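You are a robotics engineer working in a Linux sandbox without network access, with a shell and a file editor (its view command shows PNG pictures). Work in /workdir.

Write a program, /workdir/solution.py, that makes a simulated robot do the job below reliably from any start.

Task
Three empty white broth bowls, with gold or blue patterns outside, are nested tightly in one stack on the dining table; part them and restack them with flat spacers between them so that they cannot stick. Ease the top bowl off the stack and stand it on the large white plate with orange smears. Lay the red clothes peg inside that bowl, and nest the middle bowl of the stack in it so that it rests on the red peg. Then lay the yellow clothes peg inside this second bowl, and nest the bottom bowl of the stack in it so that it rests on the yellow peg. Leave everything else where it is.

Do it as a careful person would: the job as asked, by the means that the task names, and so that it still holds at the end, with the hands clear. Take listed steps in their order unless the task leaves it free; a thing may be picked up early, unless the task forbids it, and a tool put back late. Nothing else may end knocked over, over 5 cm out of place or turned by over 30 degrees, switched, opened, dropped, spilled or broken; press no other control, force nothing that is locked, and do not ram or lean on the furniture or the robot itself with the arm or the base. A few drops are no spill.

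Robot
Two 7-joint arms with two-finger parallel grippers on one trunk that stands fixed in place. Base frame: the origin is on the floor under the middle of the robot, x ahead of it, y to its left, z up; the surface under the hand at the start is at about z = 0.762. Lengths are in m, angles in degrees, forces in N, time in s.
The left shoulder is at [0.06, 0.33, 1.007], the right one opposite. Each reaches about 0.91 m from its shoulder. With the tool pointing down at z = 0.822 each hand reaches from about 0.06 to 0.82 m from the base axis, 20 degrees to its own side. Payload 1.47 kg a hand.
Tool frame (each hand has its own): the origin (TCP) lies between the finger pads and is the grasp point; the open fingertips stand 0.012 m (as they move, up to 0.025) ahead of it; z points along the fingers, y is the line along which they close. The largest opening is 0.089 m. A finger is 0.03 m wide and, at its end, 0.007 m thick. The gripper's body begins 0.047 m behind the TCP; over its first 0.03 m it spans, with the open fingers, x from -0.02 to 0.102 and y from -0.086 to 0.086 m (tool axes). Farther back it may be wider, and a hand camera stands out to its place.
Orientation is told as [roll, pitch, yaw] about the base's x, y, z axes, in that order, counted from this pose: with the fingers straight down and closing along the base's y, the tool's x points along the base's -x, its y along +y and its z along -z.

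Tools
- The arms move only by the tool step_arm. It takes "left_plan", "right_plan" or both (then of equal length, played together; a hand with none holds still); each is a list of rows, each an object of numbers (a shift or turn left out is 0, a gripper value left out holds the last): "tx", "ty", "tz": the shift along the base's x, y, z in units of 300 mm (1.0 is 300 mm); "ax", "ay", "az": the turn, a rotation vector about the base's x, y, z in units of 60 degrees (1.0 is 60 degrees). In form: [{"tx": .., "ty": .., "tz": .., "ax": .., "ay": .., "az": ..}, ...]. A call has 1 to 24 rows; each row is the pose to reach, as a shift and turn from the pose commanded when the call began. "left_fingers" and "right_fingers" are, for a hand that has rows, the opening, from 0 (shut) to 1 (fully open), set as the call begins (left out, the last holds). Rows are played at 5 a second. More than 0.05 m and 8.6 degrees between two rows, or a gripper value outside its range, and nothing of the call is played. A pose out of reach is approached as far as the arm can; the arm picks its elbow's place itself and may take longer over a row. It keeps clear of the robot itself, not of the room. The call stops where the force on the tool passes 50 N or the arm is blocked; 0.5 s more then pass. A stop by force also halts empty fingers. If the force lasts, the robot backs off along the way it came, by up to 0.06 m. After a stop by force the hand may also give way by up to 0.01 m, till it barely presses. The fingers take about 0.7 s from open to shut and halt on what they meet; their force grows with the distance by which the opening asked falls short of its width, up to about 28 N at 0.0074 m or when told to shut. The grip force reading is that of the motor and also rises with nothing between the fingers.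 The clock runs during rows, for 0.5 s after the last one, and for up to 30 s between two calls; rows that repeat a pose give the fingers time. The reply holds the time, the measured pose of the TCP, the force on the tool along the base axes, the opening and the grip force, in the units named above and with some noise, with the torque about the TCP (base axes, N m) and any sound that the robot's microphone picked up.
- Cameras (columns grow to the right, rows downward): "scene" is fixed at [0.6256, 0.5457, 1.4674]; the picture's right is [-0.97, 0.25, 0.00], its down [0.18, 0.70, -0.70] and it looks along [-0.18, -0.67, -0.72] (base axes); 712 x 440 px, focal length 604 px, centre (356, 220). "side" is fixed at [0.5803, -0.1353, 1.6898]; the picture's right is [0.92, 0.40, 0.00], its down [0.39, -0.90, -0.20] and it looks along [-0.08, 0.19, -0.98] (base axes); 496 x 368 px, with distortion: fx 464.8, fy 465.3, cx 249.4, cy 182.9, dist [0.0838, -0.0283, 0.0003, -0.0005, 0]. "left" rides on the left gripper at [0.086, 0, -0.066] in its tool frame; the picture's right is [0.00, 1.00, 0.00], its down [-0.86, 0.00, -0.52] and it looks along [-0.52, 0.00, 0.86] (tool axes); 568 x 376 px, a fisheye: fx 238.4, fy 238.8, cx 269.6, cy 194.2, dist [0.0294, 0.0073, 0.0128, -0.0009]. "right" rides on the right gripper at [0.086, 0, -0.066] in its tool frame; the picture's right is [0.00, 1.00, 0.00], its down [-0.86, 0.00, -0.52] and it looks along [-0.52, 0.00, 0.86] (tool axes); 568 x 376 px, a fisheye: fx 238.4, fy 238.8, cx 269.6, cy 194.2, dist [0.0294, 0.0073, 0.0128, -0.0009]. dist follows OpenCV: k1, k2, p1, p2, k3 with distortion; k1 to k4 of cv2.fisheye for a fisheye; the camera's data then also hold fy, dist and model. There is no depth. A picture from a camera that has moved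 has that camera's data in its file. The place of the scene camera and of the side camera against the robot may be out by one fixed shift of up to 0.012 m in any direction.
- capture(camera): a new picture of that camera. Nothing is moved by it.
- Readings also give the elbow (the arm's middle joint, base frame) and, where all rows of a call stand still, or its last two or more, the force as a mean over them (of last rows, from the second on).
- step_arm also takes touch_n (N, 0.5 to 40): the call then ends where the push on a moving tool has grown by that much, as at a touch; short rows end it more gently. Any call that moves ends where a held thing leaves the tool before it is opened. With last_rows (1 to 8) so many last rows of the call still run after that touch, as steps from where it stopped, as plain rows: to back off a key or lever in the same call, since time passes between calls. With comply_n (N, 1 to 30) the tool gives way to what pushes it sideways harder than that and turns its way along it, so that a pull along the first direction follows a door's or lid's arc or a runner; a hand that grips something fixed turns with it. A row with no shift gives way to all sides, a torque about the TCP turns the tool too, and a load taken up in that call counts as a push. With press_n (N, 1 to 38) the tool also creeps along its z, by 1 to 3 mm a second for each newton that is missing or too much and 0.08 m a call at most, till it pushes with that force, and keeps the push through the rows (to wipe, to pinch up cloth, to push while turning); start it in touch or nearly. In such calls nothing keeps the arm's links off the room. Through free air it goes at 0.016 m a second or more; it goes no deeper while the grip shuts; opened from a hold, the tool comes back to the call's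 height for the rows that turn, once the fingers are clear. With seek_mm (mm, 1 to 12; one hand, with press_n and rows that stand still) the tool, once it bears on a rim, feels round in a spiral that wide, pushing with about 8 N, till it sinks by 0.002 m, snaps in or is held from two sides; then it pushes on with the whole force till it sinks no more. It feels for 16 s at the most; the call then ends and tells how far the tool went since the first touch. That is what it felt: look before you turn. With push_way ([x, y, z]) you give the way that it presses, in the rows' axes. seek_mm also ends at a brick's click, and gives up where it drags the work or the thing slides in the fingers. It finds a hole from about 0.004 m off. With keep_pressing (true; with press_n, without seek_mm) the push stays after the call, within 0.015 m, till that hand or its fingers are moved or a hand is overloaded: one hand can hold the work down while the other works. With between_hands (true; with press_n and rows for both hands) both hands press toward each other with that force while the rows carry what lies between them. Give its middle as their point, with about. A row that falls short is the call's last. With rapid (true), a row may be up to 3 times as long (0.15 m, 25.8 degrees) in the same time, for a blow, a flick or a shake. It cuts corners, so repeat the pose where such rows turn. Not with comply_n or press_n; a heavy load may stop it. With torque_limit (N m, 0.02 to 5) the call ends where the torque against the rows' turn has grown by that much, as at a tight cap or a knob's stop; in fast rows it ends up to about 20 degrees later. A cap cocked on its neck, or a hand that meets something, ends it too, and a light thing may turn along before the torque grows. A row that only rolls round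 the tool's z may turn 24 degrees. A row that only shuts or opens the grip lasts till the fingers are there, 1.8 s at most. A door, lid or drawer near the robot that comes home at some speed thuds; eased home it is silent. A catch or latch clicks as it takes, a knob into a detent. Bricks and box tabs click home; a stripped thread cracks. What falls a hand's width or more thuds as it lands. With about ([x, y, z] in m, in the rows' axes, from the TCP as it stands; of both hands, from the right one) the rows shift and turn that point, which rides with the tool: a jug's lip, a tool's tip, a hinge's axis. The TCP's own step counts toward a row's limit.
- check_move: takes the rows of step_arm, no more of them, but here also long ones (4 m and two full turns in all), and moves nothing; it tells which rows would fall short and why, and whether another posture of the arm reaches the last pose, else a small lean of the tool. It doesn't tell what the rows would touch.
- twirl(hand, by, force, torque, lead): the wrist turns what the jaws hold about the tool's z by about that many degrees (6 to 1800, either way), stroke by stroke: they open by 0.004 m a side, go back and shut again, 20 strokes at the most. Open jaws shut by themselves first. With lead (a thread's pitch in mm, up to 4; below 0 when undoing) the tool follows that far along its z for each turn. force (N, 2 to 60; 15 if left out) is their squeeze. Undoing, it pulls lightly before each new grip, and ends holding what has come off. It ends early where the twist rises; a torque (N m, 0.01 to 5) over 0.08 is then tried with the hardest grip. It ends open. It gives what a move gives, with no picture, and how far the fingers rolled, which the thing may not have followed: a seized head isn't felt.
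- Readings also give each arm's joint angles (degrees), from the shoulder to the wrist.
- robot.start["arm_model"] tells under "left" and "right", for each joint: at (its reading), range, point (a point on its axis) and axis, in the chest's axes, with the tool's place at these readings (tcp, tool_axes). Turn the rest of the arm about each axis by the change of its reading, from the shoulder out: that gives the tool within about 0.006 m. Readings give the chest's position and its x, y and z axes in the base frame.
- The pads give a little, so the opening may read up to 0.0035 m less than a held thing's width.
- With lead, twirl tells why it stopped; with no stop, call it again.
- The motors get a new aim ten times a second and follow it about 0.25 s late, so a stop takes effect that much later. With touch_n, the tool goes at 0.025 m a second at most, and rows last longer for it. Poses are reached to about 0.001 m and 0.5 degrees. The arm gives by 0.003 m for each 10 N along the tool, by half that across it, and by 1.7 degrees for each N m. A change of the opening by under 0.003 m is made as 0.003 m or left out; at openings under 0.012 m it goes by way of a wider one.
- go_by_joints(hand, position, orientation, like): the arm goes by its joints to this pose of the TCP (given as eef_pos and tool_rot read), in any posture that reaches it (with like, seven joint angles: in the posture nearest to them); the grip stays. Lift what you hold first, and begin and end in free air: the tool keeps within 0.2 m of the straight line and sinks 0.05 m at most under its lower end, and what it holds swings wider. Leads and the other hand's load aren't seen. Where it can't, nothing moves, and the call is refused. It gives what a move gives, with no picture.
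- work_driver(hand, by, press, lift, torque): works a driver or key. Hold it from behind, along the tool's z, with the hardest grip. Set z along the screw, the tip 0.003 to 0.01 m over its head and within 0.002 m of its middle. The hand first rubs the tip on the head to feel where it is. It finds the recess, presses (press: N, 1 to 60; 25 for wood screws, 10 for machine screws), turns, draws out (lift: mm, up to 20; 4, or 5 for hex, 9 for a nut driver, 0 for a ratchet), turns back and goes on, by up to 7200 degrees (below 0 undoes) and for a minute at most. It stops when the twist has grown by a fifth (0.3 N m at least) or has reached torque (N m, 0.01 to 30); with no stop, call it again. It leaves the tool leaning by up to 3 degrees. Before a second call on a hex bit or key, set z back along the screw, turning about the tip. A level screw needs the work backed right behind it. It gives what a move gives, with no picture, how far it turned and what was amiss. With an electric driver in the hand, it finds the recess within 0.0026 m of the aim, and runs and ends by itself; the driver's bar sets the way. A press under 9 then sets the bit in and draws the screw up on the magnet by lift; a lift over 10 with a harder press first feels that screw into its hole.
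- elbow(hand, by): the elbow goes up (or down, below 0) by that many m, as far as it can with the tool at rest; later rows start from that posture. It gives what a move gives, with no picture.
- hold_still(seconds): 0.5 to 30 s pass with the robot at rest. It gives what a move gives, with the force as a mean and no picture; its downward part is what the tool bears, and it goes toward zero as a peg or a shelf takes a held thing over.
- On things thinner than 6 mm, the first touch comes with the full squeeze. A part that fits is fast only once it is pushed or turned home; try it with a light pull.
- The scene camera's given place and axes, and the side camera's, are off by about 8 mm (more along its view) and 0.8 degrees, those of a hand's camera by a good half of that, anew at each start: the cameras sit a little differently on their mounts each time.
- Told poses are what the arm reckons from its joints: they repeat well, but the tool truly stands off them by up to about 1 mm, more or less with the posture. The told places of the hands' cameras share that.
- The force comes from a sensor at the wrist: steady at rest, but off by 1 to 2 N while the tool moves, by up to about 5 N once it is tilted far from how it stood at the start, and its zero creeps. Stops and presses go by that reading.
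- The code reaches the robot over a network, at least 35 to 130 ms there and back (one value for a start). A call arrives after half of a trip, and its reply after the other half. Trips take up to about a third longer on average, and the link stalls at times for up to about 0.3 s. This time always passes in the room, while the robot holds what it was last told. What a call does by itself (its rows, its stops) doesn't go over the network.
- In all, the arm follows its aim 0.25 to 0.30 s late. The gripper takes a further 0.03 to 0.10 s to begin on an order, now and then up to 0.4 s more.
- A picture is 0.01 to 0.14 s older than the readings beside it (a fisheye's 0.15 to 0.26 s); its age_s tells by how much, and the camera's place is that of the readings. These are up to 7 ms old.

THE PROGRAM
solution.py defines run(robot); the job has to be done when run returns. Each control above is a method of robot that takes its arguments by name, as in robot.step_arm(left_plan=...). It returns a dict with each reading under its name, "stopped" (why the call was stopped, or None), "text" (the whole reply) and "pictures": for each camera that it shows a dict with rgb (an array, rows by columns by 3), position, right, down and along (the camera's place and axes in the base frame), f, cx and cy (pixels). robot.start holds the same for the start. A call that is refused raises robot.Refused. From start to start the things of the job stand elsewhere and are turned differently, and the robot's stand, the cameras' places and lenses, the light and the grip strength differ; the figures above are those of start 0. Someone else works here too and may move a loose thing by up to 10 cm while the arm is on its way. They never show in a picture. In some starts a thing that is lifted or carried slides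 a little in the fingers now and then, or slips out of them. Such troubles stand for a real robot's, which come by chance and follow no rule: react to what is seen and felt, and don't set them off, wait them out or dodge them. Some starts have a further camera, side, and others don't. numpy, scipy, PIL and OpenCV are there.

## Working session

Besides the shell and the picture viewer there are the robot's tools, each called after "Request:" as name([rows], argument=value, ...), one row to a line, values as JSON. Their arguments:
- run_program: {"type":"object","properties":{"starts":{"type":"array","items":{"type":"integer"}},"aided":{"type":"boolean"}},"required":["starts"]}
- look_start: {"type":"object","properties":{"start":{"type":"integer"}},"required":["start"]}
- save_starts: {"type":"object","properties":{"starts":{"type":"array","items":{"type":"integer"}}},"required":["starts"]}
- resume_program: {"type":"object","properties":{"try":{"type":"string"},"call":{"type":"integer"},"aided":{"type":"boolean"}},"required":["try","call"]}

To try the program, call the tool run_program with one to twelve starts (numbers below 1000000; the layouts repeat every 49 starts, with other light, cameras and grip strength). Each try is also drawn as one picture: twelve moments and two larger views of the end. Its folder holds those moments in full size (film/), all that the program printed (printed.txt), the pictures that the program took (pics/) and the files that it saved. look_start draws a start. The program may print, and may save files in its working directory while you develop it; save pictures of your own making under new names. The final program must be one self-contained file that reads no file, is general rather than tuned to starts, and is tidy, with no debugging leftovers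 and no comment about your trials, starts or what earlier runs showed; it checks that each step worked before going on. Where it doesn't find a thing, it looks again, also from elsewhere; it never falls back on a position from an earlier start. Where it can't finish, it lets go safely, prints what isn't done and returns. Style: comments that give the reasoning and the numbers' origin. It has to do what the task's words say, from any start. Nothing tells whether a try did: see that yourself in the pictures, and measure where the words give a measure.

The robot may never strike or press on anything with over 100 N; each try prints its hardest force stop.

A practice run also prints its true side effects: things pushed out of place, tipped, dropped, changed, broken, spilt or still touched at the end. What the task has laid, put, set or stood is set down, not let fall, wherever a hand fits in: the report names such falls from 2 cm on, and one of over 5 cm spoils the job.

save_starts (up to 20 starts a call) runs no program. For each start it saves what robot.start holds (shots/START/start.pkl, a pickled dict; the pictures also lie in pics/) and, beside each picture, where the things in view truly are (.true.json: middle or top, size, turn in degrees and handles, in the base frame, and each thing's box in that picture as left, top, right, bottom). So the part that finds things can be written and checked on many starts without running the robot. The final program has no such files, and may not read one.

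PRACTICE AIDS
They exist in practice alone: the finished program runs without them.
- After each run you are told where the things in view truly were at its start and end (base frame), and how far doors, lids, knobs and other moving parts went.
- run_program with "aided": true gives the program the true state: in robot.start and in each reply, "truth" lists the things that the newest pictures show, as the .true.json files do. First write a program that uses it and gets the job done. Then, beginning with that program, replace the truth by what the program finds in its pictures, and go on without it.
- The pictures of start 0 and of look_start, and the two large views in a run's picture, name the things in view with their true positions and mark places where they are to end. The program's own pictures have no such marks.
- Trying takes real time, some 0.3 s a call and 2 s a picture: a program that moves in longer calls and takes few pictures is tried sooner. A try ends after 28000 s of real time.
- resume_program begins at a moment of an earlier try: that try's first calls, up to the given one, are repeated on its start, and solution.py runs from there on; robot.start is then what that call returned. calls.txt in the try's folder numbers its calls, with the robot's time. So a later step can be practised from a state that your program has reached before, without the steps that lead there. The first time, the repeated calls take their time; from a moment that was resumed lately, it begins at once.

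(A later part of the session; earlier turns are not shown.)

```bash
cd /workdir && cat src/d_plan.py
```

```text
# ---------------------------------------------------------------- choosing grasps

ROOMY, TIGHT = 0.018, 0.003             # clearance that is ample, and the least that is accepted
HOVER = TABLE + 0.235                   # a TCP this high clears everything, also on go_by_joints' dip
OWN_SIDE = 0.27                         # an arm may cross the middle by this much; the other waits beyond
DRAG_GRID = 0.015
RIM_OPENING = BOWL_THICK + 0.019
RELEASE = PEG_W + 0.010                 # opening that frees a peg and stays off a bowl's wall
EASY = 7.0                              # a pinch that costs less is not worth improving on
REGRASP = 2.0                           # the cost of laying a peg aside to take it anew
RISES = (0.012, 0.025, 0.04, 0.06, 0.085)
EASES = np.radians([0, 6, 12])


@dataclass
class Plan:
    """A pose at which a hand takes or leaves something, reached from straight above."""
    hand: str
    at: np.ndarray
    axes: np.ndarray
    width: float
    cost: float
    clearance: float
    joints: np.ndarray                  # the posture at the hovering height above it
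    point: np.ndarray = None            # where the fingers meet a peg, or where its middle is laid
    hold: tuple = None


# How a peg lies in the fingers: the hand's heading and lean as it took it, and how far ahead
# of the peg's middle it is pinched.
Hold = namedtuple("Hold", "heading lean ahead")


def hovering(at):
    return np.maximum(at, [-np.inf, -np.inf, HOVER])


def crowding(clearance):
    """The cost of a clearance: nothing when ample, 1 at 0.013, 9 at the least."""
    return np.where(clearance >= TIGHT, (np.maximum(ROOMY - clearance, 0) / 0.005) ** 2, np.inf)


class Planner:
    """Rates candidate poses of the hands in a scene. A cost of 1 stands for a mild drawback."""

    def __init__(self, arms, scene):
        self.arms, self.scene = arms, scene

    def rate(self, hand, at, axes, widths, floor=TABLE, slide=np.zeros(3), posture=None, budget=np.inf):
        """The cost of crowding and of reach for coming down to each pose, sliding on by `slide` and
        going up again; also the clearance and the posture above. What exceeds the budget is dropped.
        With a load the arm comes straight from a given posture, since it can't unwind its wrist on the way."""
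        arm, count = self.arms[hand], len(at)
        budget, widths = np.broadcast_to(budget, count), np.broadcast_to(widths, count)
        places = np.linspace(0, 1, 1 + int(np.ceil(np.linalg.norm(slide) / 0.015)))[:, None] * slide
        ends = places[[0, -1]] if len(places) > 1 else places
        reach = np.min([arm.spare_reach(at + end, axes) for end in ends], 0)
        cost = np.where(reach > 0.003, (np.maximum(0.02 - reach, 0) / 0.015) ** 2, np.inf)
        clear, postures = np.full(count, np.inf), np.zeros((count, 7))
        live = np.flatnonzero(cost < budget)
        for offset in [*places, *(end + rise * UP for rise in RISES for end in ends)]:
            for width in np.unique(widths[live]):
                part = live[widths[live] == width]
                clear[part] = np.minimum(
                    clear[part], self.scene.hand_clearance(at[part] + offset, axes[part], width, floor))
            live = live[cost[live] + crowding(clear[live]) < budget[live]]
        total = np.full(count, np.inf)
        if len(live):
            at, axes = at[live], axes[live]
            joints, reached = (arm.solve(at, axes) if posture is None else
                               arm.follow(np.tile(posture, (len(at), 1)), at, axes, 60))
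            spare, side = np.full(len(live), np.pi), np.sign(arm.shoulder[1])
            for place in [*(at + end for end in ends[::-1]), hovering(at)]:
                joints, there = arm.follow(joints, place, axes)
                centres, radii = arm.spheres(joints)
                reached &= there & (side * centres[..., 1] - radii > -OWN_SIDE).all(1)
                clear[live] = np.minimum(clear[live], self.scene.clearance(centres, radii))
                spare = np.minimum(spare, np.minimum(joints - arm.low, arm.high - joints).min(1))
            reached &= side * at[:, 1] - 0.08 > -OWN_SIDE
            strain = (np.maximum(np.radians(40) - spare, 0) / np.radians(25)) ** 2
            total[live] = np.where(reached, cost[live] + crowding(clear[live]) + strain, np.inf)
            postures[live] = joints
        return total, clear, postures

    def cheapest(self, hands, at, axes, widths, cost, limit=np.inf, **way):
        """The index and the Plan of the candidate with the least cost under the limit, or None.
        Candidates are rated in the order of their own cost, till that alone rules out the rest."""
        best, widths = None, np.broadcast_to(widths, len(at))
        for hand in hands:
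            order = np.argsort(cost, kind="stable")
            order = order[(cost[order] < limit) & (self.arms[hand].spare_reach(at[order], axes[order]) > 0)]
            for first in range(0, len(order), 120):
                batch = order[first:first + 120]
                if cost[batch[0]] >= limit:
                    break
                extra, clear, joints = self.rate(hand, at[batch], axes[batch], widths[batch],
                                                 budget=limit - cost[batch], **way)
                k = np.argmin(cost[batch] + extra)
                i = batch[k]
                if cost[i] + extra[k] < limit:
                    limit = cost[i] + extra[k]
                    best = i, Plan(hand, at[i], axes[i], widths[i], limit, clear[k], joints[k])
        return best

    def peg_grasp(self, peg, hands, limit=np.inf, rough=False):
        """Choose how to pinch a peg. A far peg needs a leaning hand, and one that lies across the
        reach is taken askew: the flat pads turn it square as they shut."""
        every = 2 if rough else 1
        along, skew, lean, flip, slack = combinations(
            np.arange(-0.028, 0.029, 0.007)[::every], np.radians(np.arange(-60, 61, 7.5))[::every],
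            np.radians(np.arange(-16, 65, 4))[::every], (0, np.pi), (0.011, 0.006))
        floor = peg.centre[2] - PEG_H / 2
        points = peg.centre + along[:, None] * level(peg.heading)
        at, axes = pinch_poses(points, peg.heading + skew + flip, lean, floor)

        # The opening has to let the part of the pad that reaches down pass the peg on both sides.
        slope = np.maximum(np.abs(np.tan(lean)), 1e-6)
        pad = np.minimum(2 * FINGER_HALF / np.cos(lean), PEG_H * (slope + 1 / slope))
        widths = pad * np.abs(np.tan(skew)) + (PEG_W + 2 * slack) / np.cos(skew)
        widths = 0.004 * np.ceil(widths / 0.004 - 0.1)

        # A hold that won't go into a bowl costs a second pinch.
        ahead = along * np.cos(flip)
        cost = ((lean / np.radians(50)) ** 2 + (skew / np.radians(40)) ** 2 + (along / 0.024) ** 2
                + 0.8 * (slack < 0.01) + np.minimum(np.vectorize(laying_cost)(lean, ahead), REGRASP))

        # Taken askew near its end, a peg would be squeezed out from between the pads.
        cost[(np.abs(along) + 0.022 * np.abs(np.sin(skew)) > 0.03) | (widths > JAW_MAX)] = np.inf

        # Turning square, the peg's ends must not be forced against anything.
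        if floor < TABLE + 0.002:
            for share, end in zip(*combinations((0.5, 1), (-PEG_L / 2, PEG_L / 2))):
                ends = points + (end - along)[:, None] * level(peg.heading + share * skew)
                cost[(skew != 0) & (self.scene.distance(ends) < PEG_W / 2)] += 4

        found = self.cheapest(hands, at, axes, widths, cost, limit, floor=floor)
        if not found:
            return None
        i, plan = found
        plan.point, plan.hold = points[i], Hold(peg.heading + skew[i] + flip[i], lean[i], ahead[i])
        return plan

    def peg_drag(self, peg, hands, limit=np.inf):
        """Find how to slide a peg under a fingertip to where it can be pinched: one finger needs
        far less room than two, and the hand may be rolled any way. The peg's way is searched on a
        grid. Gives the Plan for the first stretch that one pose of the hand can do, and its slide."""
        along, heading, lean, spin, widths = combinations(
            (-0.027, -0.014, 0, 0.014, 0.027), np.radians(np.arange(-180, 180, 7.5)),
            np.radians(np.arange(4, 69, 4)), np.radians(np.arange(-120, 121, 20)), (0, 0.05, JAW_MAX))
        hand = min(HANDS, key=lambda name: gap(self.arms[name].shoulder, peg.centre))
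        arm = self.arms[hand]
        axes = tool_axes(heading, lean) @ turn(np.outer(spin, UP))
        points = peg.centre + PEG_H / 2 * UP + along[:, None] * level(peg.heading)
        at = points - lowest_tip(axes, widths)
        own = 0.3 * (lean / np.radians(35)) ** 2 + 0.3 * (along / 0.027) ** 2 + 0.2 * (widths > 0)
        outward = level(heading) @ (peg.centre - arm.shoulder) > 0
        one_finger = (widths == 0) | (np.abs(axes[:, 2, 1]) * widths > 0.012)
        line = np.linspace(-0.5, 0.5, 7)[:, None] * PEG_L * level(peg.heading)
        room = min(self.scene.distance(peg.centre + line).min(), 0.014)
        edge = min(area_value(self.scene.bare, peg.centre + line).min(), 0.015)

        def slide_to(node):
            return DRAG_GRID * np.array([*node, 0])

        @lru_cache(maxsize=None)
        def holds(node):
            """The cost of each pose of the hand with the peg at that node."""
            there, centre = at + slide_to(node), peg.centre + slide_to(node)
            cost = np.full(len(at), np.inf, np.float32)
            if node != (0, 0) and (self.scene.distance(centre + line).min() < room
                                   or area_value(self.scene.bare, centre + line).min() < edge):
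                return cost
            live = np.flatnonzero(outward & one_finger)
            live = live[arm.spare_reach(there[live], axes[live]) > 0.004]
            for width in np.unique(widths[live]):
                part = live[widths[live] == width]
                for every in (23, 5, 1):
                    clear = self.scene.hand_clearance(there[part], axes[part], width, every=every)
                    total = own[part] + crowding(clear)
                    keep = np.argsort(total, kind="stable")[:min(np.isfinite(total).sum(), 400 * every)]
                    part, total = part[keep], total[keep]
                cost[part] = total
            return cost

        # Dijkstra's search; a step costs its length, more where the hand is crowded.
        best, queue, done = None, [(1.0, [(0, 0)])], set()
        while queue and queue[0][0] < limit and len(done) < 60:
            cost, path = heapq.heappop(queue)
            node = path[-1]
            if node in done:
                continue
            done.add(node)
            if len(path) > 1:
                grasp = self.peg_grasp(Peg(peg.centre + slide_to(node), peg.heading), hands, limit - cost, rough=True)
                if grasp:
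                    best, limit = path, cost + grasp.cost
                    if grasp.cost < EASY:
                        break
            for step in zip(*combinations((-1, 0, 1), (-1, 0, 1))):
                after = (node[0] + step[0], node[1] + step[1])
                if after not in done and np.hypot(*after) * DRAG_GRID < 0.17:
                    hold = np.maximum(holds(node), holds(after)).min()
                    if np.isfinite(hold):
                        heapq.heappush(queue, (cost + np.hypot(*step) * (0.3 + 0.15 * hold), path + [after]))
        if best is None:
            return None

        choice = None
        for count in range(1, len(best)):
            slide = slide_to(best[count])
            cost = np.max([holds(node) for node in best[:count + 1]], 0)
            found = self.cheapest([hand], at, axes, widths, np.where(np.isfinite(cost), own, np.inf), slide=slide)
            if found and (choice is None or found[1].cost < choice[0].cost + 1):
                choice = replace(found[1], point=points[found[0]]), slide
        return choice

    def peg_drop(self, grasp, spots, cost, floor):
        """Choose how to lay the peg, once it is held by that grasp, with its middle on one of the spots."""
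        spot, turning, ease = combinations(np.arange(len(spots)), np.radians(np.arange(-170, 171, 10)), EASES)
        heading = grasp.hold.heading + turning
        at, axes, own = laying_poses(spots[spot], heading, grasp.hold, ease, floor)
        cost = cost(spots[spot], heading) + own + (turning / np.radians(120)) ** 2
        found = self.cheapest([grasp.hand], at, axes, RELEASE, cost, EASY + 2, floor=floor, posture=grasp.joints)
        return found and replace(found[1], point=spots[spot[found[0]]])

    def peg_into(self, grasp, rim):
        """Lay the peg in the middle of a bowl, where its ends rest on the rising floor."""
        floor = rim.centre[2] - BOWL_H + bowl_floor(PEG_L / 2)
        spots = np.array([[*rim.centre[:2], floor + PEG_H / 2]])
        return self.peg_drop(grasp, spots, lambda spot, heading: 0.0, floor)

    def peg_aside(self, grasp, takers):
        """Lay the peg on bare table where one of the takers can take it again, more upright."""
        spots = area_points(TABLE + PEG_H / 2)[::8, ::8].reshape(-1, 3)
        spots = spots[(self.scene.distance(spots) > PEG_L / 2 + 0.004)
                      & (area_value(self.scene.bare, spots) > 0.025)]

        def regrasp(spot, heading):
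            cost = np.full(len(spot), np.inf)
            for lean in np.radians([0, 12, 24]):
                at, axes = pinch_poses(spot, heading, lean + 0 * heading, TABLE)
                near = np.flatnonzero(np.max([self.arms[name].spare_reach(at, axes) for name in takers], 0) > 0.02)
                clear = self.scene.hand_clearance(at[near], axes[near], PEG_W + 0.022, every=3)
                cost[near] = np.minimum(cost[near], crowding(clear) + lean)
            line = spot + np.linspace(-0.5, 0.5, 5)[:, None, None] * PEG_L * level(heading)
            room = np.min([self.scene.distance(line + rise * UP) for rise in (0, 0.05, 0.1)], (0, 1)) - PEG_W
            edge = area_value(self.scene.bare, line).min(0)
            return cost + crowding(room) + 4 * gap(spot, grasp.point) + (np.maximum(0.025 - edge, 0) / 0.012) ** 2

        return self.peg_drop(grasp, spots, regrasp, TABLE) if len(spots) else None

    def peg_move(self, peg, bowl):
        """The cheapest pinch with its lay: in the bowl or, failing that, aside. Gives both and their cost."""
        spot, heading = bowl.raised(PEG_H - BOWL_H).centre, np.radians(np.arange(0, 360, 20))
        poses = pinch_poses(spot, heading, np.radians(10) + 0 * heading, spot[2])
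        takers = [hand for hand in HANDS if self.rate(hand, *poses, RELEASE, spot[2] + 0.01)[0].min() < EASY]
        best = None, None, np.inf
        for hand in sorted(HANDS, key=lambda name: gap(self.arms[name].shoulder, peg.centre)):
            grasp = self.peg_grasp(peg, [hand], best[2])
            if not grasp:
                continue
            lay = self.peg_into(grasp, bowl)
            if takers and (not lay or lay.cost > (3 if abs(grasp.hold.lean) > np.radians(26) else EASY)):
                aside = self.peg_aside(grasp, takers)
                lay = replace(aside, cost=aside.cost + REGRASP) if aside else lay
            if lay and grasp.cost + lay.cost < best[2]:
                best = grasp, lay, grasp.cost + lay.cost
        return best[:2]

    def bowl_grasp(self, rim, seat, ribs, depth, under):
        """Choose the hand and the rib, such that the bowl can also be set on its seat; `ribs` holds a rib's
        heading here and there. The fingers are meant to come close to this rim and to the one `under` the seat."""
        taking = Planner(self.arms, self.scene.without(rim))
        setting = Planner(self.arms, self.scene.without(rim, under))
        around, flip = combinations(np.arange(0, 2 * np.pi, RIBS), (1, -1))
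        angle, seat_angle = ribs[0] + around, ribs[1] + around
        apart = np.abs(wrapped(angle[:, None] - seat_angle))
        carry = np.where((flip[:, None] == flip) & (apart < 2.5 * RIBS), (apart / np.radians(60)) ** 2, np.inf)
        best = None
        for hand in HANDS:
            at, axes = rim_poses(rim, angle, flip, depth)
            cost, clear, joints = taking.rate(hand, at, axes, RIM_OPENING)
            cost += (setting.rate(hand, *rim_poses(seat, seat_angle, flip, depth), RIM_OPENING)[0] + carry).min(1)
            # From its own side the hand leaves the other one a free view.
            cost += 0.5 - 0.5 * np.sin(angle) * np.sign(self.arms[hand].shoulder[1])
            cost += 2 * gap(self.arms[hand].shoulder, rim.centre)
            i = cost.argmin()
            if cost[i] < (best.cost if best else np.inf):
                best = Plan(hand, at[i], axes[i], RIM_OPENING, cost[i], clear[i], joints[i], hold=(angle[i], flip[i], depth))
        return best

    def bowl_drop(self, hand, joints, pose, rim, seat, rib):
        """Choose the pose that sets the held bowl level on its seat, however it now hangs in the fingers,
        with the rib that is held in line with the given one."""
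        out = swing(rim.axis, UP) @ (pose.at - rim.centre)
        turning = wrapped(rib - np.arctan2(out[1], out[0]), RIBS) + RIBS * np.arange(-2, 3)
        rotations = turn(np.outer(turning, UP)) @ swing(rim.axis, UP)
        at, axes = seat.centre + rotations @ (pose.at - rim.centre), rotations @ pose.axes
        found = self.cheapest([hand], at, axes, RIM_OPENING, (turning / np.radians(60)) ** 2, posture=joints)
        return found and found[1]

    def route(self, hand, joints, start, end, width, load, step):
        """Poses that carry a load (spheres in tool axes) from above `start` to above `end`: as low as
        is clear, so that it can't fall far, and round the mug, where it would be lost. None if there is no way."""
        arm, options = self.arms[hand], []
        count = len(between(start, end, step)) + 2
        share = (1 - np.cos(np.linspace(0, np.pi, count + 1)))[:, None] / 2
        axes = turn(share * turn_between(start.axes, end.axes)) @ start.axes
        across = unit(np.cross(UP, end.at - start.at))
        for height, bulge in zip(*combinations(np.arange(max(start.at[2], end.at[2]), HOVER + 0.03, 0.006),
                                               (0, -0.04, 0.04, -0.08, 0.08))):
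            at = start.at + share * (end.at - start.at) + np.sin(np.pi * share) * bulge * across
            at[:, 2] = height
            carried = at[:, None] + load[0] @ axes.transpose(0, 2, 1)
            clear = min(self.scene.hand_clearance(at, axes, width).min(), self.scene.clearance(carried, load[1]).min())
            if clear > 0.012 and arm.spare_reach(at, axes).min() > 0.003:
                path = carried.mean(1)
                risk = area_value(self.scene.bare, path) < 0.02
                if self.scene.mug:
                    risk |= gap(path, self.scene.mug.centre) < MUG_R + 0.025
                options.append((height + 0.3 * abs(bulge) + 0.4 * risk.mean(), at))
        for _, at in sorted(options, key=lambda option: option[0])[:8]:
            posture = joints[None]
            for pose in zip(at, axes):
                posture, there = arm.follow(posture, pose[0][None], pose[1][None])
                if not there[0] or self.scene.clearance(*arm.spheres(posture))[0] < 0.008:
                    break
            else:
                return [Pose(*pose) for pose in zip(at, axes)]
        return None


def rim_poses(rim, angle, flip, depth):
    """Poses with the fingers astride a bowl's wall, which slopes in by 20 degrees, `depth` under the rim."""
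    out, slope = rim.outward(angle), np.radians(20)
    z = -np.cos(slope) * rim.axis - np.sin(slope) * out
    y = np.asarray(flip)[..., None] * (np.cos(slope) * out - np.sin(slope) * rim.axis)
    at = rim.centre + BOWL_WALL[-1][0] * out + (depth - fingertip(BOWL_THICK)) * z
    return Pose(at, np.stack([np.cross(y, z), y, z], -1))


def lowest_tip(axes, width):
    """From the TCP to the lowest point of the fingertips: a corner, or the middle of a level edge."""
    outer, tip = width / 2 + FINGER_THICK, fingertip(width)
    corners = np.stack([np.stack([x * FINGER_HALF + 0 * tip, y * outer, tip], -1) for x in (-1, 1) for y in (-1, 1)], -2)
    corners = corners @ np.swapaxes(axes, -1, -2)
    weights = np.exp((corners[..., 2].min(-1, keepdims=True) - corners[..., 2]) / 0.0007)
    return np.sum(corners * weights[..., None], -2) / weights.sum(-1)[..., None]


def pinch_poses(points, heading, lean, floor):
    """Poses at which the pads pinch a peg at `points`, with their lowest corner on the floor.
    Of a leaning pad only a triangle reaches down beside the peg; its centroid is what holds."""
    axes = tool_axes(heading, lean)
    tip = fingertip(PEG_W)
    inset = np.minimum(FINGER_HALF, PEG_H / 3 / np.maximum(np.abs(np.sin(lean)), 1e-6))
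    centroid = np.stack([-np.sign(lean) * (FINGER_HALF - inset), 0 * lean, tip - PEG_H / 3 + 0 * lean], -1)
    at = points - np.einsum("nij,nj->ni", axes, centroid)
    at[:, 2] = floor + tip * np.cos(lean) + FINGER_HALF * np.abs(np.sin(lean))
    return at, axes


def laying_poses(spots, heading, hold, ease, floor):
    """Poses that lay a held peg with its middle on the spots, and their cost. The hand stands
    more upright by `ease` than when it took the peg; one end then touches first."""
    at, axes = pinch_poses(spots + hold.ahead * level(heading), heading, hold.lean - np.sign(hold.lean) * ease, floor)
    at[:, 2] += (PEG_L / 2 - hold.ahead * np.sign(hold.lean)) * np.sin(ease)
    return at, axes, (ease / np.radians(8)) ** 2


@lru_cache(maxsize=None)
def laying_cost(lean, ahead):
    """What it costs to lay a peg that is held like this into a bowl that stands alone."""
    scene, floor = Scene(bowls=(Ring((TABLE + BOWL_H) * UP),)), TABLE + bowl_floor(PEG_L / 2)
    at, axes, cost = laying_poses((floor + PEG_H / 2) * UP, 0 * EASES, Hold(0.0, lean, ahead), EASES, floor)
    clear = np.min([scene.hand_clearance(at + rise * UP, axes, RELEASE, floor) for rise in (0, *RISES)], 0)
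    return np.min(cost + crowding(clear))
```

```bash
cd /workdir && cat src/e_drive.py dev/dbg.py dev/build.py; python dev/build.py dbg; wc -l solution.py
```

```text
# ---------------------------------------------------------------- moving

class Driver:
    """The robot's controls in metres and rotation matrices, with its latest readings."""

    def __init__(self, robot):
        self.robot, self.now = robot, robot.start
        self.arms = {hand: Arm(robot.start, hand) for hand in HANDS}

    def pose(self, hand):
        rotation = Rotation.from_euler("xyz", self.now[hand + "_tool_rot"], degrees=True)
        return Pose(np.array(self.now[hand + "_eef_pos"], float), rotation.as_matrix() @ DOWNWARD)

    def joints(self, hand):
        return np.radians(self.now[hand + "_joint angles"])

    def width(self, hand):
        return self.now[hand + "_width"]

    def force(self, hand):
        return np.array(self.now[hand + "_wrist_force"], float)

    def rows(self, hand, poses):
        start = self.pose(hand)
        return [dict(zip(("tx", "ty", "tz", "ax", "ay", "az"), map(float, np.r_[
            (at - start.at) / 0.3, turn_between(start.axes, axes) / np.radians(60)]))) for at, axes in poses]

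    def play(self, hand, poses, **options):
        """Go through the poses, 24 to a call. Gives the reason if the arm was stopped."""
        poses = [part for pair in zip([self.pose(hand), *poses], poses) for part in between(*pair, 0.04)]
        for first in range(0, len(poses), 24):
            self.now = self.robot.step_arm(**{hand + "_plan": self.rows(hand, poses[first:first + 24])}, **options)
            if self.now["stopped"]:
                break
        return self.now["stopped"]

    def glide(self, hand, at, axes=None, step=0.03, **options):
        """Go straight to a pose in rows of at most `step`."""
        start = self.pose(hand)
        return self.play(hand, between(start, Pose(at, start.axes if axes is None else axes), step), **options)

    def shift(self, hand, by, step=0.03, **options):
        return self.glide(hand, self.pose(hand).at + by, step=step, **options)

    def jaws(self, hand, width):
        """Set the opening; four still rows give the fingers the time that they need."""
        self.play(hand, [self.pose(hand)] * 4, **{hand + "_fingers": float(np.clip(width / JAW_MAX, 0, 1))})

    def rest(self, seconds=0.5):
        self.now = self.robot.hold_still(seconds=seconds)

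    def jump(self, hand, at, axes, joints=None):
        """Go by the joints to a pose in free air, in the posture that was planned for it."""
        if joints is None:
            joints = self.arms[hand].solve(at[None], axes[None])[0][0]
        angles = Rotation.from_matrix(axes @ DOWNWARD).as_euler("xyz", degrees=True)
        try:
            self.now = self.robot.go_by_joints(hand=hand, position=at.tolist(), orientation=angles.tolist(),
                                               like=np.degrees(joints).tolist())
        except self.robot.Refused:
            self.glide(hand, at, axes)
        self.expect(hand, at, 0.02)

    def expect(self, hand, at, within=0.004):
        if self.now["stopped"] or np.linalg.norm(self.pose(hand).at - at) > within:
            raise Trouble(f"the {hand} hand didn't get where it was sent ({self.now['stopped'] or 'out of reach'})")

    def creep(self, hand, at, axes=None):
        """Go slowly to a pose near things, ready to stop at a touch. The force reading is off by
        up to 2 N on the move, so a touch is told from 4 N on."""
        self.glide(hand, at, axes, step=0.02, touch_n=4)
        self.expect(hand, at)

    def touch_down(self, hand, height, force):
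        """Go down in short rows till the touch that is due at that height; gives how much higher it came."""
        at = self.pose(hand).at
        touched = self.glide(hand, np.r_[at[:2], height - 0.007], step=0.002, touch_n=force)
        return self.pose(hand).at[2] - height if touched else -np.inf

    def rise(self, hand):
        self.glide(hand, hovering(self.pose(hand).at), step=0.02)

    def spheres(self):
        """Spheres that cover both arms and hands as they stand."""
        parts = []
        for hand in HANDS:
            (at, axes), (centres, radii, _) = self.pose(hand), hand_spheres(round(self.width(hand), 3))
            arm_centres, arm_radii = self.arms[hand].spheres(self.joints(hand)[None])
            parts += [(at + centres @ axes.T, radii), (arm_centres[0], arm_radii)]
        return [np.concatenate(part) for part in zip(*parts)]


# Viewpoints: the TCP's place, and the lean and roll of the hand in degrees. A hand waits at its
# own side, from where it overlooks the other's work; the tours see all that the hands can reach.
WAITING = {"left": (0.50, 0.37, 1.08, 33, 25), "right": (0.50, -0.37, 1.08, 33, -25)}
TOURS = ({"left": ((0.53, 0.13, 1.03, 14, 0), (0.73, 0.22, 1.03, 25, 0)),
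          "right": ((0.52, -0.12, 1.03, 14, 0), (0.73, -0.01, 1.03, 25, 0))},
         {"left": ((0.36, 0.14, 1.06, 14, 0), (0.62, 0.03, 1.10, 25, 0), (0.72, 0.33, 1.05, 28, 0)),
          "right": ((0.36, -0.14, 1.06, 14, 0), (0.68, -0.22, 1.06, 25, 0))})


class Eyes:
    """The two hand cameras."""

    def __init__(self, driver):
        self.driver, self.errors = driver, {}

    def shoot(self, hand):
        self.driver.rest()              # a picture is up to 0.26 s old, so stand still for longer than that
        picture = self.driver.robot.capture(camera=hand)["pictures"][hand]
        axes = Rotation.from_matrix(np.transpose([picture[name] for name in ("right", "down", "along")])).as_matrix()
        return picture["rgb"], Camera(picture, np.array(picture["position"], float), axes), self.driver.spheres()

    def view(self, hand, shot=None):
        rgb, camera, spheres = shot or self.shoot(hand)
        return View(rgb, camera.corrected(self.errors[hand]), spheres)

    def go(self, hand, viewpoint):
        at, axes = np.array(viewpoint[:3]), tool_axes(0.0, *np.radians(viewpoint[3:]))
        if np.linalg.norm(self.driver.pose(hand).at - at) > 0.005:
            self.driver.jump(hand, at, axes)

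    def withdraw(self, hand):
        """Take an empty hand straight up out of the work, open it and send it to wait."""
        if self.driver.pose(hand).at[2] < HOVER - 0.005:
            self.driver.rise(hand)
        if self.driver.width(hand) < JAW_MAX - 0.003:
            self.driver.jaws(hand, JAW_MAX)
        self.go(hand, WAITING[hand])

    def tour(self, viewpoints):
        """Views from the viewpoints and from where the hands wait. A hand's first tour also shows how its camera sits."""
        for hand in HANDS:
            self.withdraw(hand)
        views = []
        for hand in HANDS:
            shots = []
            for viewpoint in (*viewpoints[hand], WAITING[hand]):
                self.go(hand, viewpoint)
                shots.append(self.shoot(hand))
            if hand not in self.errors:
                (at, axes), camera = self.driver.pose(hand), shots[-1][1]
                self.errors[hand] = mount_error(Camera(camera.lens, (camera.at - at) @ axes, axes.T @ camera.axes),
                                                [shot[0] for shot in shots], self.driver.width(hand))
            views += [self.view(hand, shot) for shot in shots]
        return views
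import pickle,time,traceback
def LOG(*x):
    with open('log.txt','a') as f: f.write(' '.join(map(str,x))+'\n')
def mm(v): return '['+','.join(f'{1000*x:.0f}' for x in v)+']'
def mm1(v): return '['+','.join(f'{1000*x:.1f}' for x in v)+']'
G={'shots':[],'tag':''}
def things(name): return [t for t in G['d'].now.get('truth',[]) if t['name']==name]
def brief():
    s=' '.join(f"B{mm(t['centre'])}t{t['tilt']}y{t['yaw']:.0f}" for t in things('broth bowl'))
    s+=' '+' '.join(f"P{mm(t['centre'])}h{(t['yaw']+90)%180:.0f}t{t['tilt']}" for t in things('clothes peg'))
    return s+' '+' '.join(f"L{mm(t['centre'])}" for t in things('plate'))+' '+' '.join(f"M{mm(t['centre'])}" for t in things('mug'))
def ringerr(r,name='broth bowl',h=0.0365):
    T=things(name)
    if not T: return mm(r.centre)+f't{np.degrees(r.tilt):.1f}'
    t=min(T,key=lambda t:np.linalg.norm(np.array(t['centre'])+h*r.axis-r.centre))
    return 'e'+mm1(r.centre-np.array(t['centre'])-h*r.axis)+f"t{np.degrees(r.tilt):.1f}/{t['tilt']}"
def wrap(owner,name,after=None,before=None):
    f=owner[name] if isinstance(owner,dict) else getattr(owner,name)
    def g(*a,**k):
        if before: before(*a,**k)
        t=time.process_time(); r=f(*a,**k); G['dt']=time.process_time()-t
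        if after: after(r,*a,**k)
        return r
    if isinstance(owner,dict): owner[name]=g
    else: setattr(owner,name,g)
def T(): return f"{G['d'].now['t']:4.0f}"
def pl(p): return 'none' if not p else f'{p.hand[0]} c{p.cost:.1f} cl{1000*p.clearance:.0f} lean{np.degrees(np.arccos(-p.axes[2,2])):.0f} w{1000*p.width:.0f} at{mm(p.at)}'
wrap(Driver,'__init__',lambda r,s,robot:G.update(d=s))
wrap(Eyes,'shoot',lambda r,s,h:G['shots'].append(dict(hand=h,tag=G['tag'],pic={k:v for k,v in r[1].lens.items() if k!='rgb'},now={k:v for k,v in s.driver.now.items() if k!='pictures'})))
wrap(Eyes,'tour',lambda r,s,v:G.update(tag='',errors=s.errors),lambda s,v:G.update(tag='tour'))
def _scene(sc,views):
    LOG(T(),f"SCENE #{len(G['shots'])-len(views)}+{len(views)}",*[ringerr(b) for b in sc.bowls],'plate',sc.plate and ringerr(sc.plate,'plate',0.0095),'mug',sc.mug and mm(sc.mug.centre[:2]),f'{np.degrees(sc.handle):.0f}','|',brief())
wrap(globals(),'find_scene',_scene)
def _peg(p,views,scene,colour):
    TT=things('clothes peg')
    if p and TT:
        t=min(TT,key=lambda t:np.linalg.norm(p.centre-t['centre'])); s='e'+mm1(p.centre-t['centre'])+f" {(np.degrees(p.heading)-t['yaw'])%180-90:.0f}"
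    else: s=p and mm(p.centre)
    LOG('      ',colour,s,p and [round(float(x),2) for x in sorted(filter(None,(peg_shows(v,scene,colour,p) for v in views)),reverse=True)[:3]])
wrap(globals(),'find_peg',_peg)
def _fit(r,views,kind,*a,**k):
    if len(views)<=2: LOG(T(),f"  fit #{len(G['shots'])-1}",ringerr(r[0]) if kind is BOWL else ringerr(r[0],'plate',0.0095),f's{r[1]:.2f} v{r[2]:.2f}')
wrap(globals(),'fit_ring',_fit)
wrap(Job,'move_bowl',None,lambda s,sc,rim,under:LOG(T(),'MOVE BOWL step',s.step))
wrap(Job,'move_peg',None,lambda s,*a:LOG(T(),'MOVE PEG step',s.step))
wrap(Job,'take_bowl',lambda r,s,sc,p,*a:LOG(T(),'  taken w',s.driver.width(p.hand),'F',s.driver.force(p.hand),'rib',np.round(np.degrees(r[1]))),lambda s,sc,p,*a:LOG('       plan',pl(p),np.round(np.degrees(p.hold[0])),int(p.hold[1]),p.hold[2]))
wrap(Driver,'jaws',lambda r,s,h,w:w==0 and LOG(T(),'  shut',s.width(h),np.round(s.force(h)-G['f0'],1)),lambda s,h,w:G.update(f0=s.force(h)))
wrap(globals(),'peg_overhang',lambda r,*a:LOG('       overhang',round(1000*r,1)))
wrap(Job,'take_peg',lambda r,s,p:LOG(T(),'  taken w',s.driver.width(p.hand),brief()),lambda s,p:LOG('       pinch',pl(p),f'h{np.degrees(p.hold.heading)%360:.0f} l{np.degrees(p.hold.lean):.0f} a{1000*p.hold.ahead:.0f}'))
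wrap(Job,'slide_peg',lambda r,s,*a:LOG(T(),'  slid',brief()),lambda s,p,sl:LOG('       slide',pl(p),mm(sl)))
wrap(Job,'carry',lambda r,s,h,*a:LOG(T(),'  carried z',s.driver.pose(h).at[2],'w',s.driver.width(h),brief()),lambda s,h,sc,p,*a:LOG('       to',pl(p)))
wrap(Driver,'touch_down',lambda r,s,h,*a:LOG(T(),f'  touch {1000*r:.1f} F',s.force(h),'w',s.width(h)))
def _play(r,s,h,*a,**k):
    snd=[l[:110] for l in s.now['text'].split('\n') if l.strip() and not any(k in l for k in ('t: ','left_','right_','chest','joints allow','stopped in'))]
    if snd or (r and k.get('touch_n',9)>3.5): LOG(T(),'  !',h,mm(s.pose(h).at),s.force(h),(r or '')[:100],snd,brief())
wrap(Driver,'play',_play)
wrap(Driver,'jump',_play)
_init=Trouble.__init__
def _tr(s,msg): LOG(T(),'TROUBLE',msg,'|',brief()); _init(s,msg)
Trouble.__init__=_tr
_run=run
def run(robot):
    t=time.time()
    try: _run(robot)
    except Exception: LOG(traceback.format_exc()); raise
    finally:
        LOG(T(),'END',f'{time.time()-t:.0f}s real',brief())
        pickle.dump(dict(views=G['shots'],errors=G.get('errors'),start={k:v for k,v in robot.start.items() if k!='pictures'}),open('shots.pkl','wb'))
import sys,glob
parts=sorted(glob.glob('/workdir/src/[a-z]_*.py'))
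s=''.join(open(p).read() for p in parts)
for t in sys.argv[1:]: s+='\n\n'+open(f'/workdir/dev/{t}.py').read()
open('/workdir/solution.py','w').write(s)
compile(s,'solution.py','exec'); print(len(s.splitlines()),'lines')
1773 lines
1773 solution.py
```

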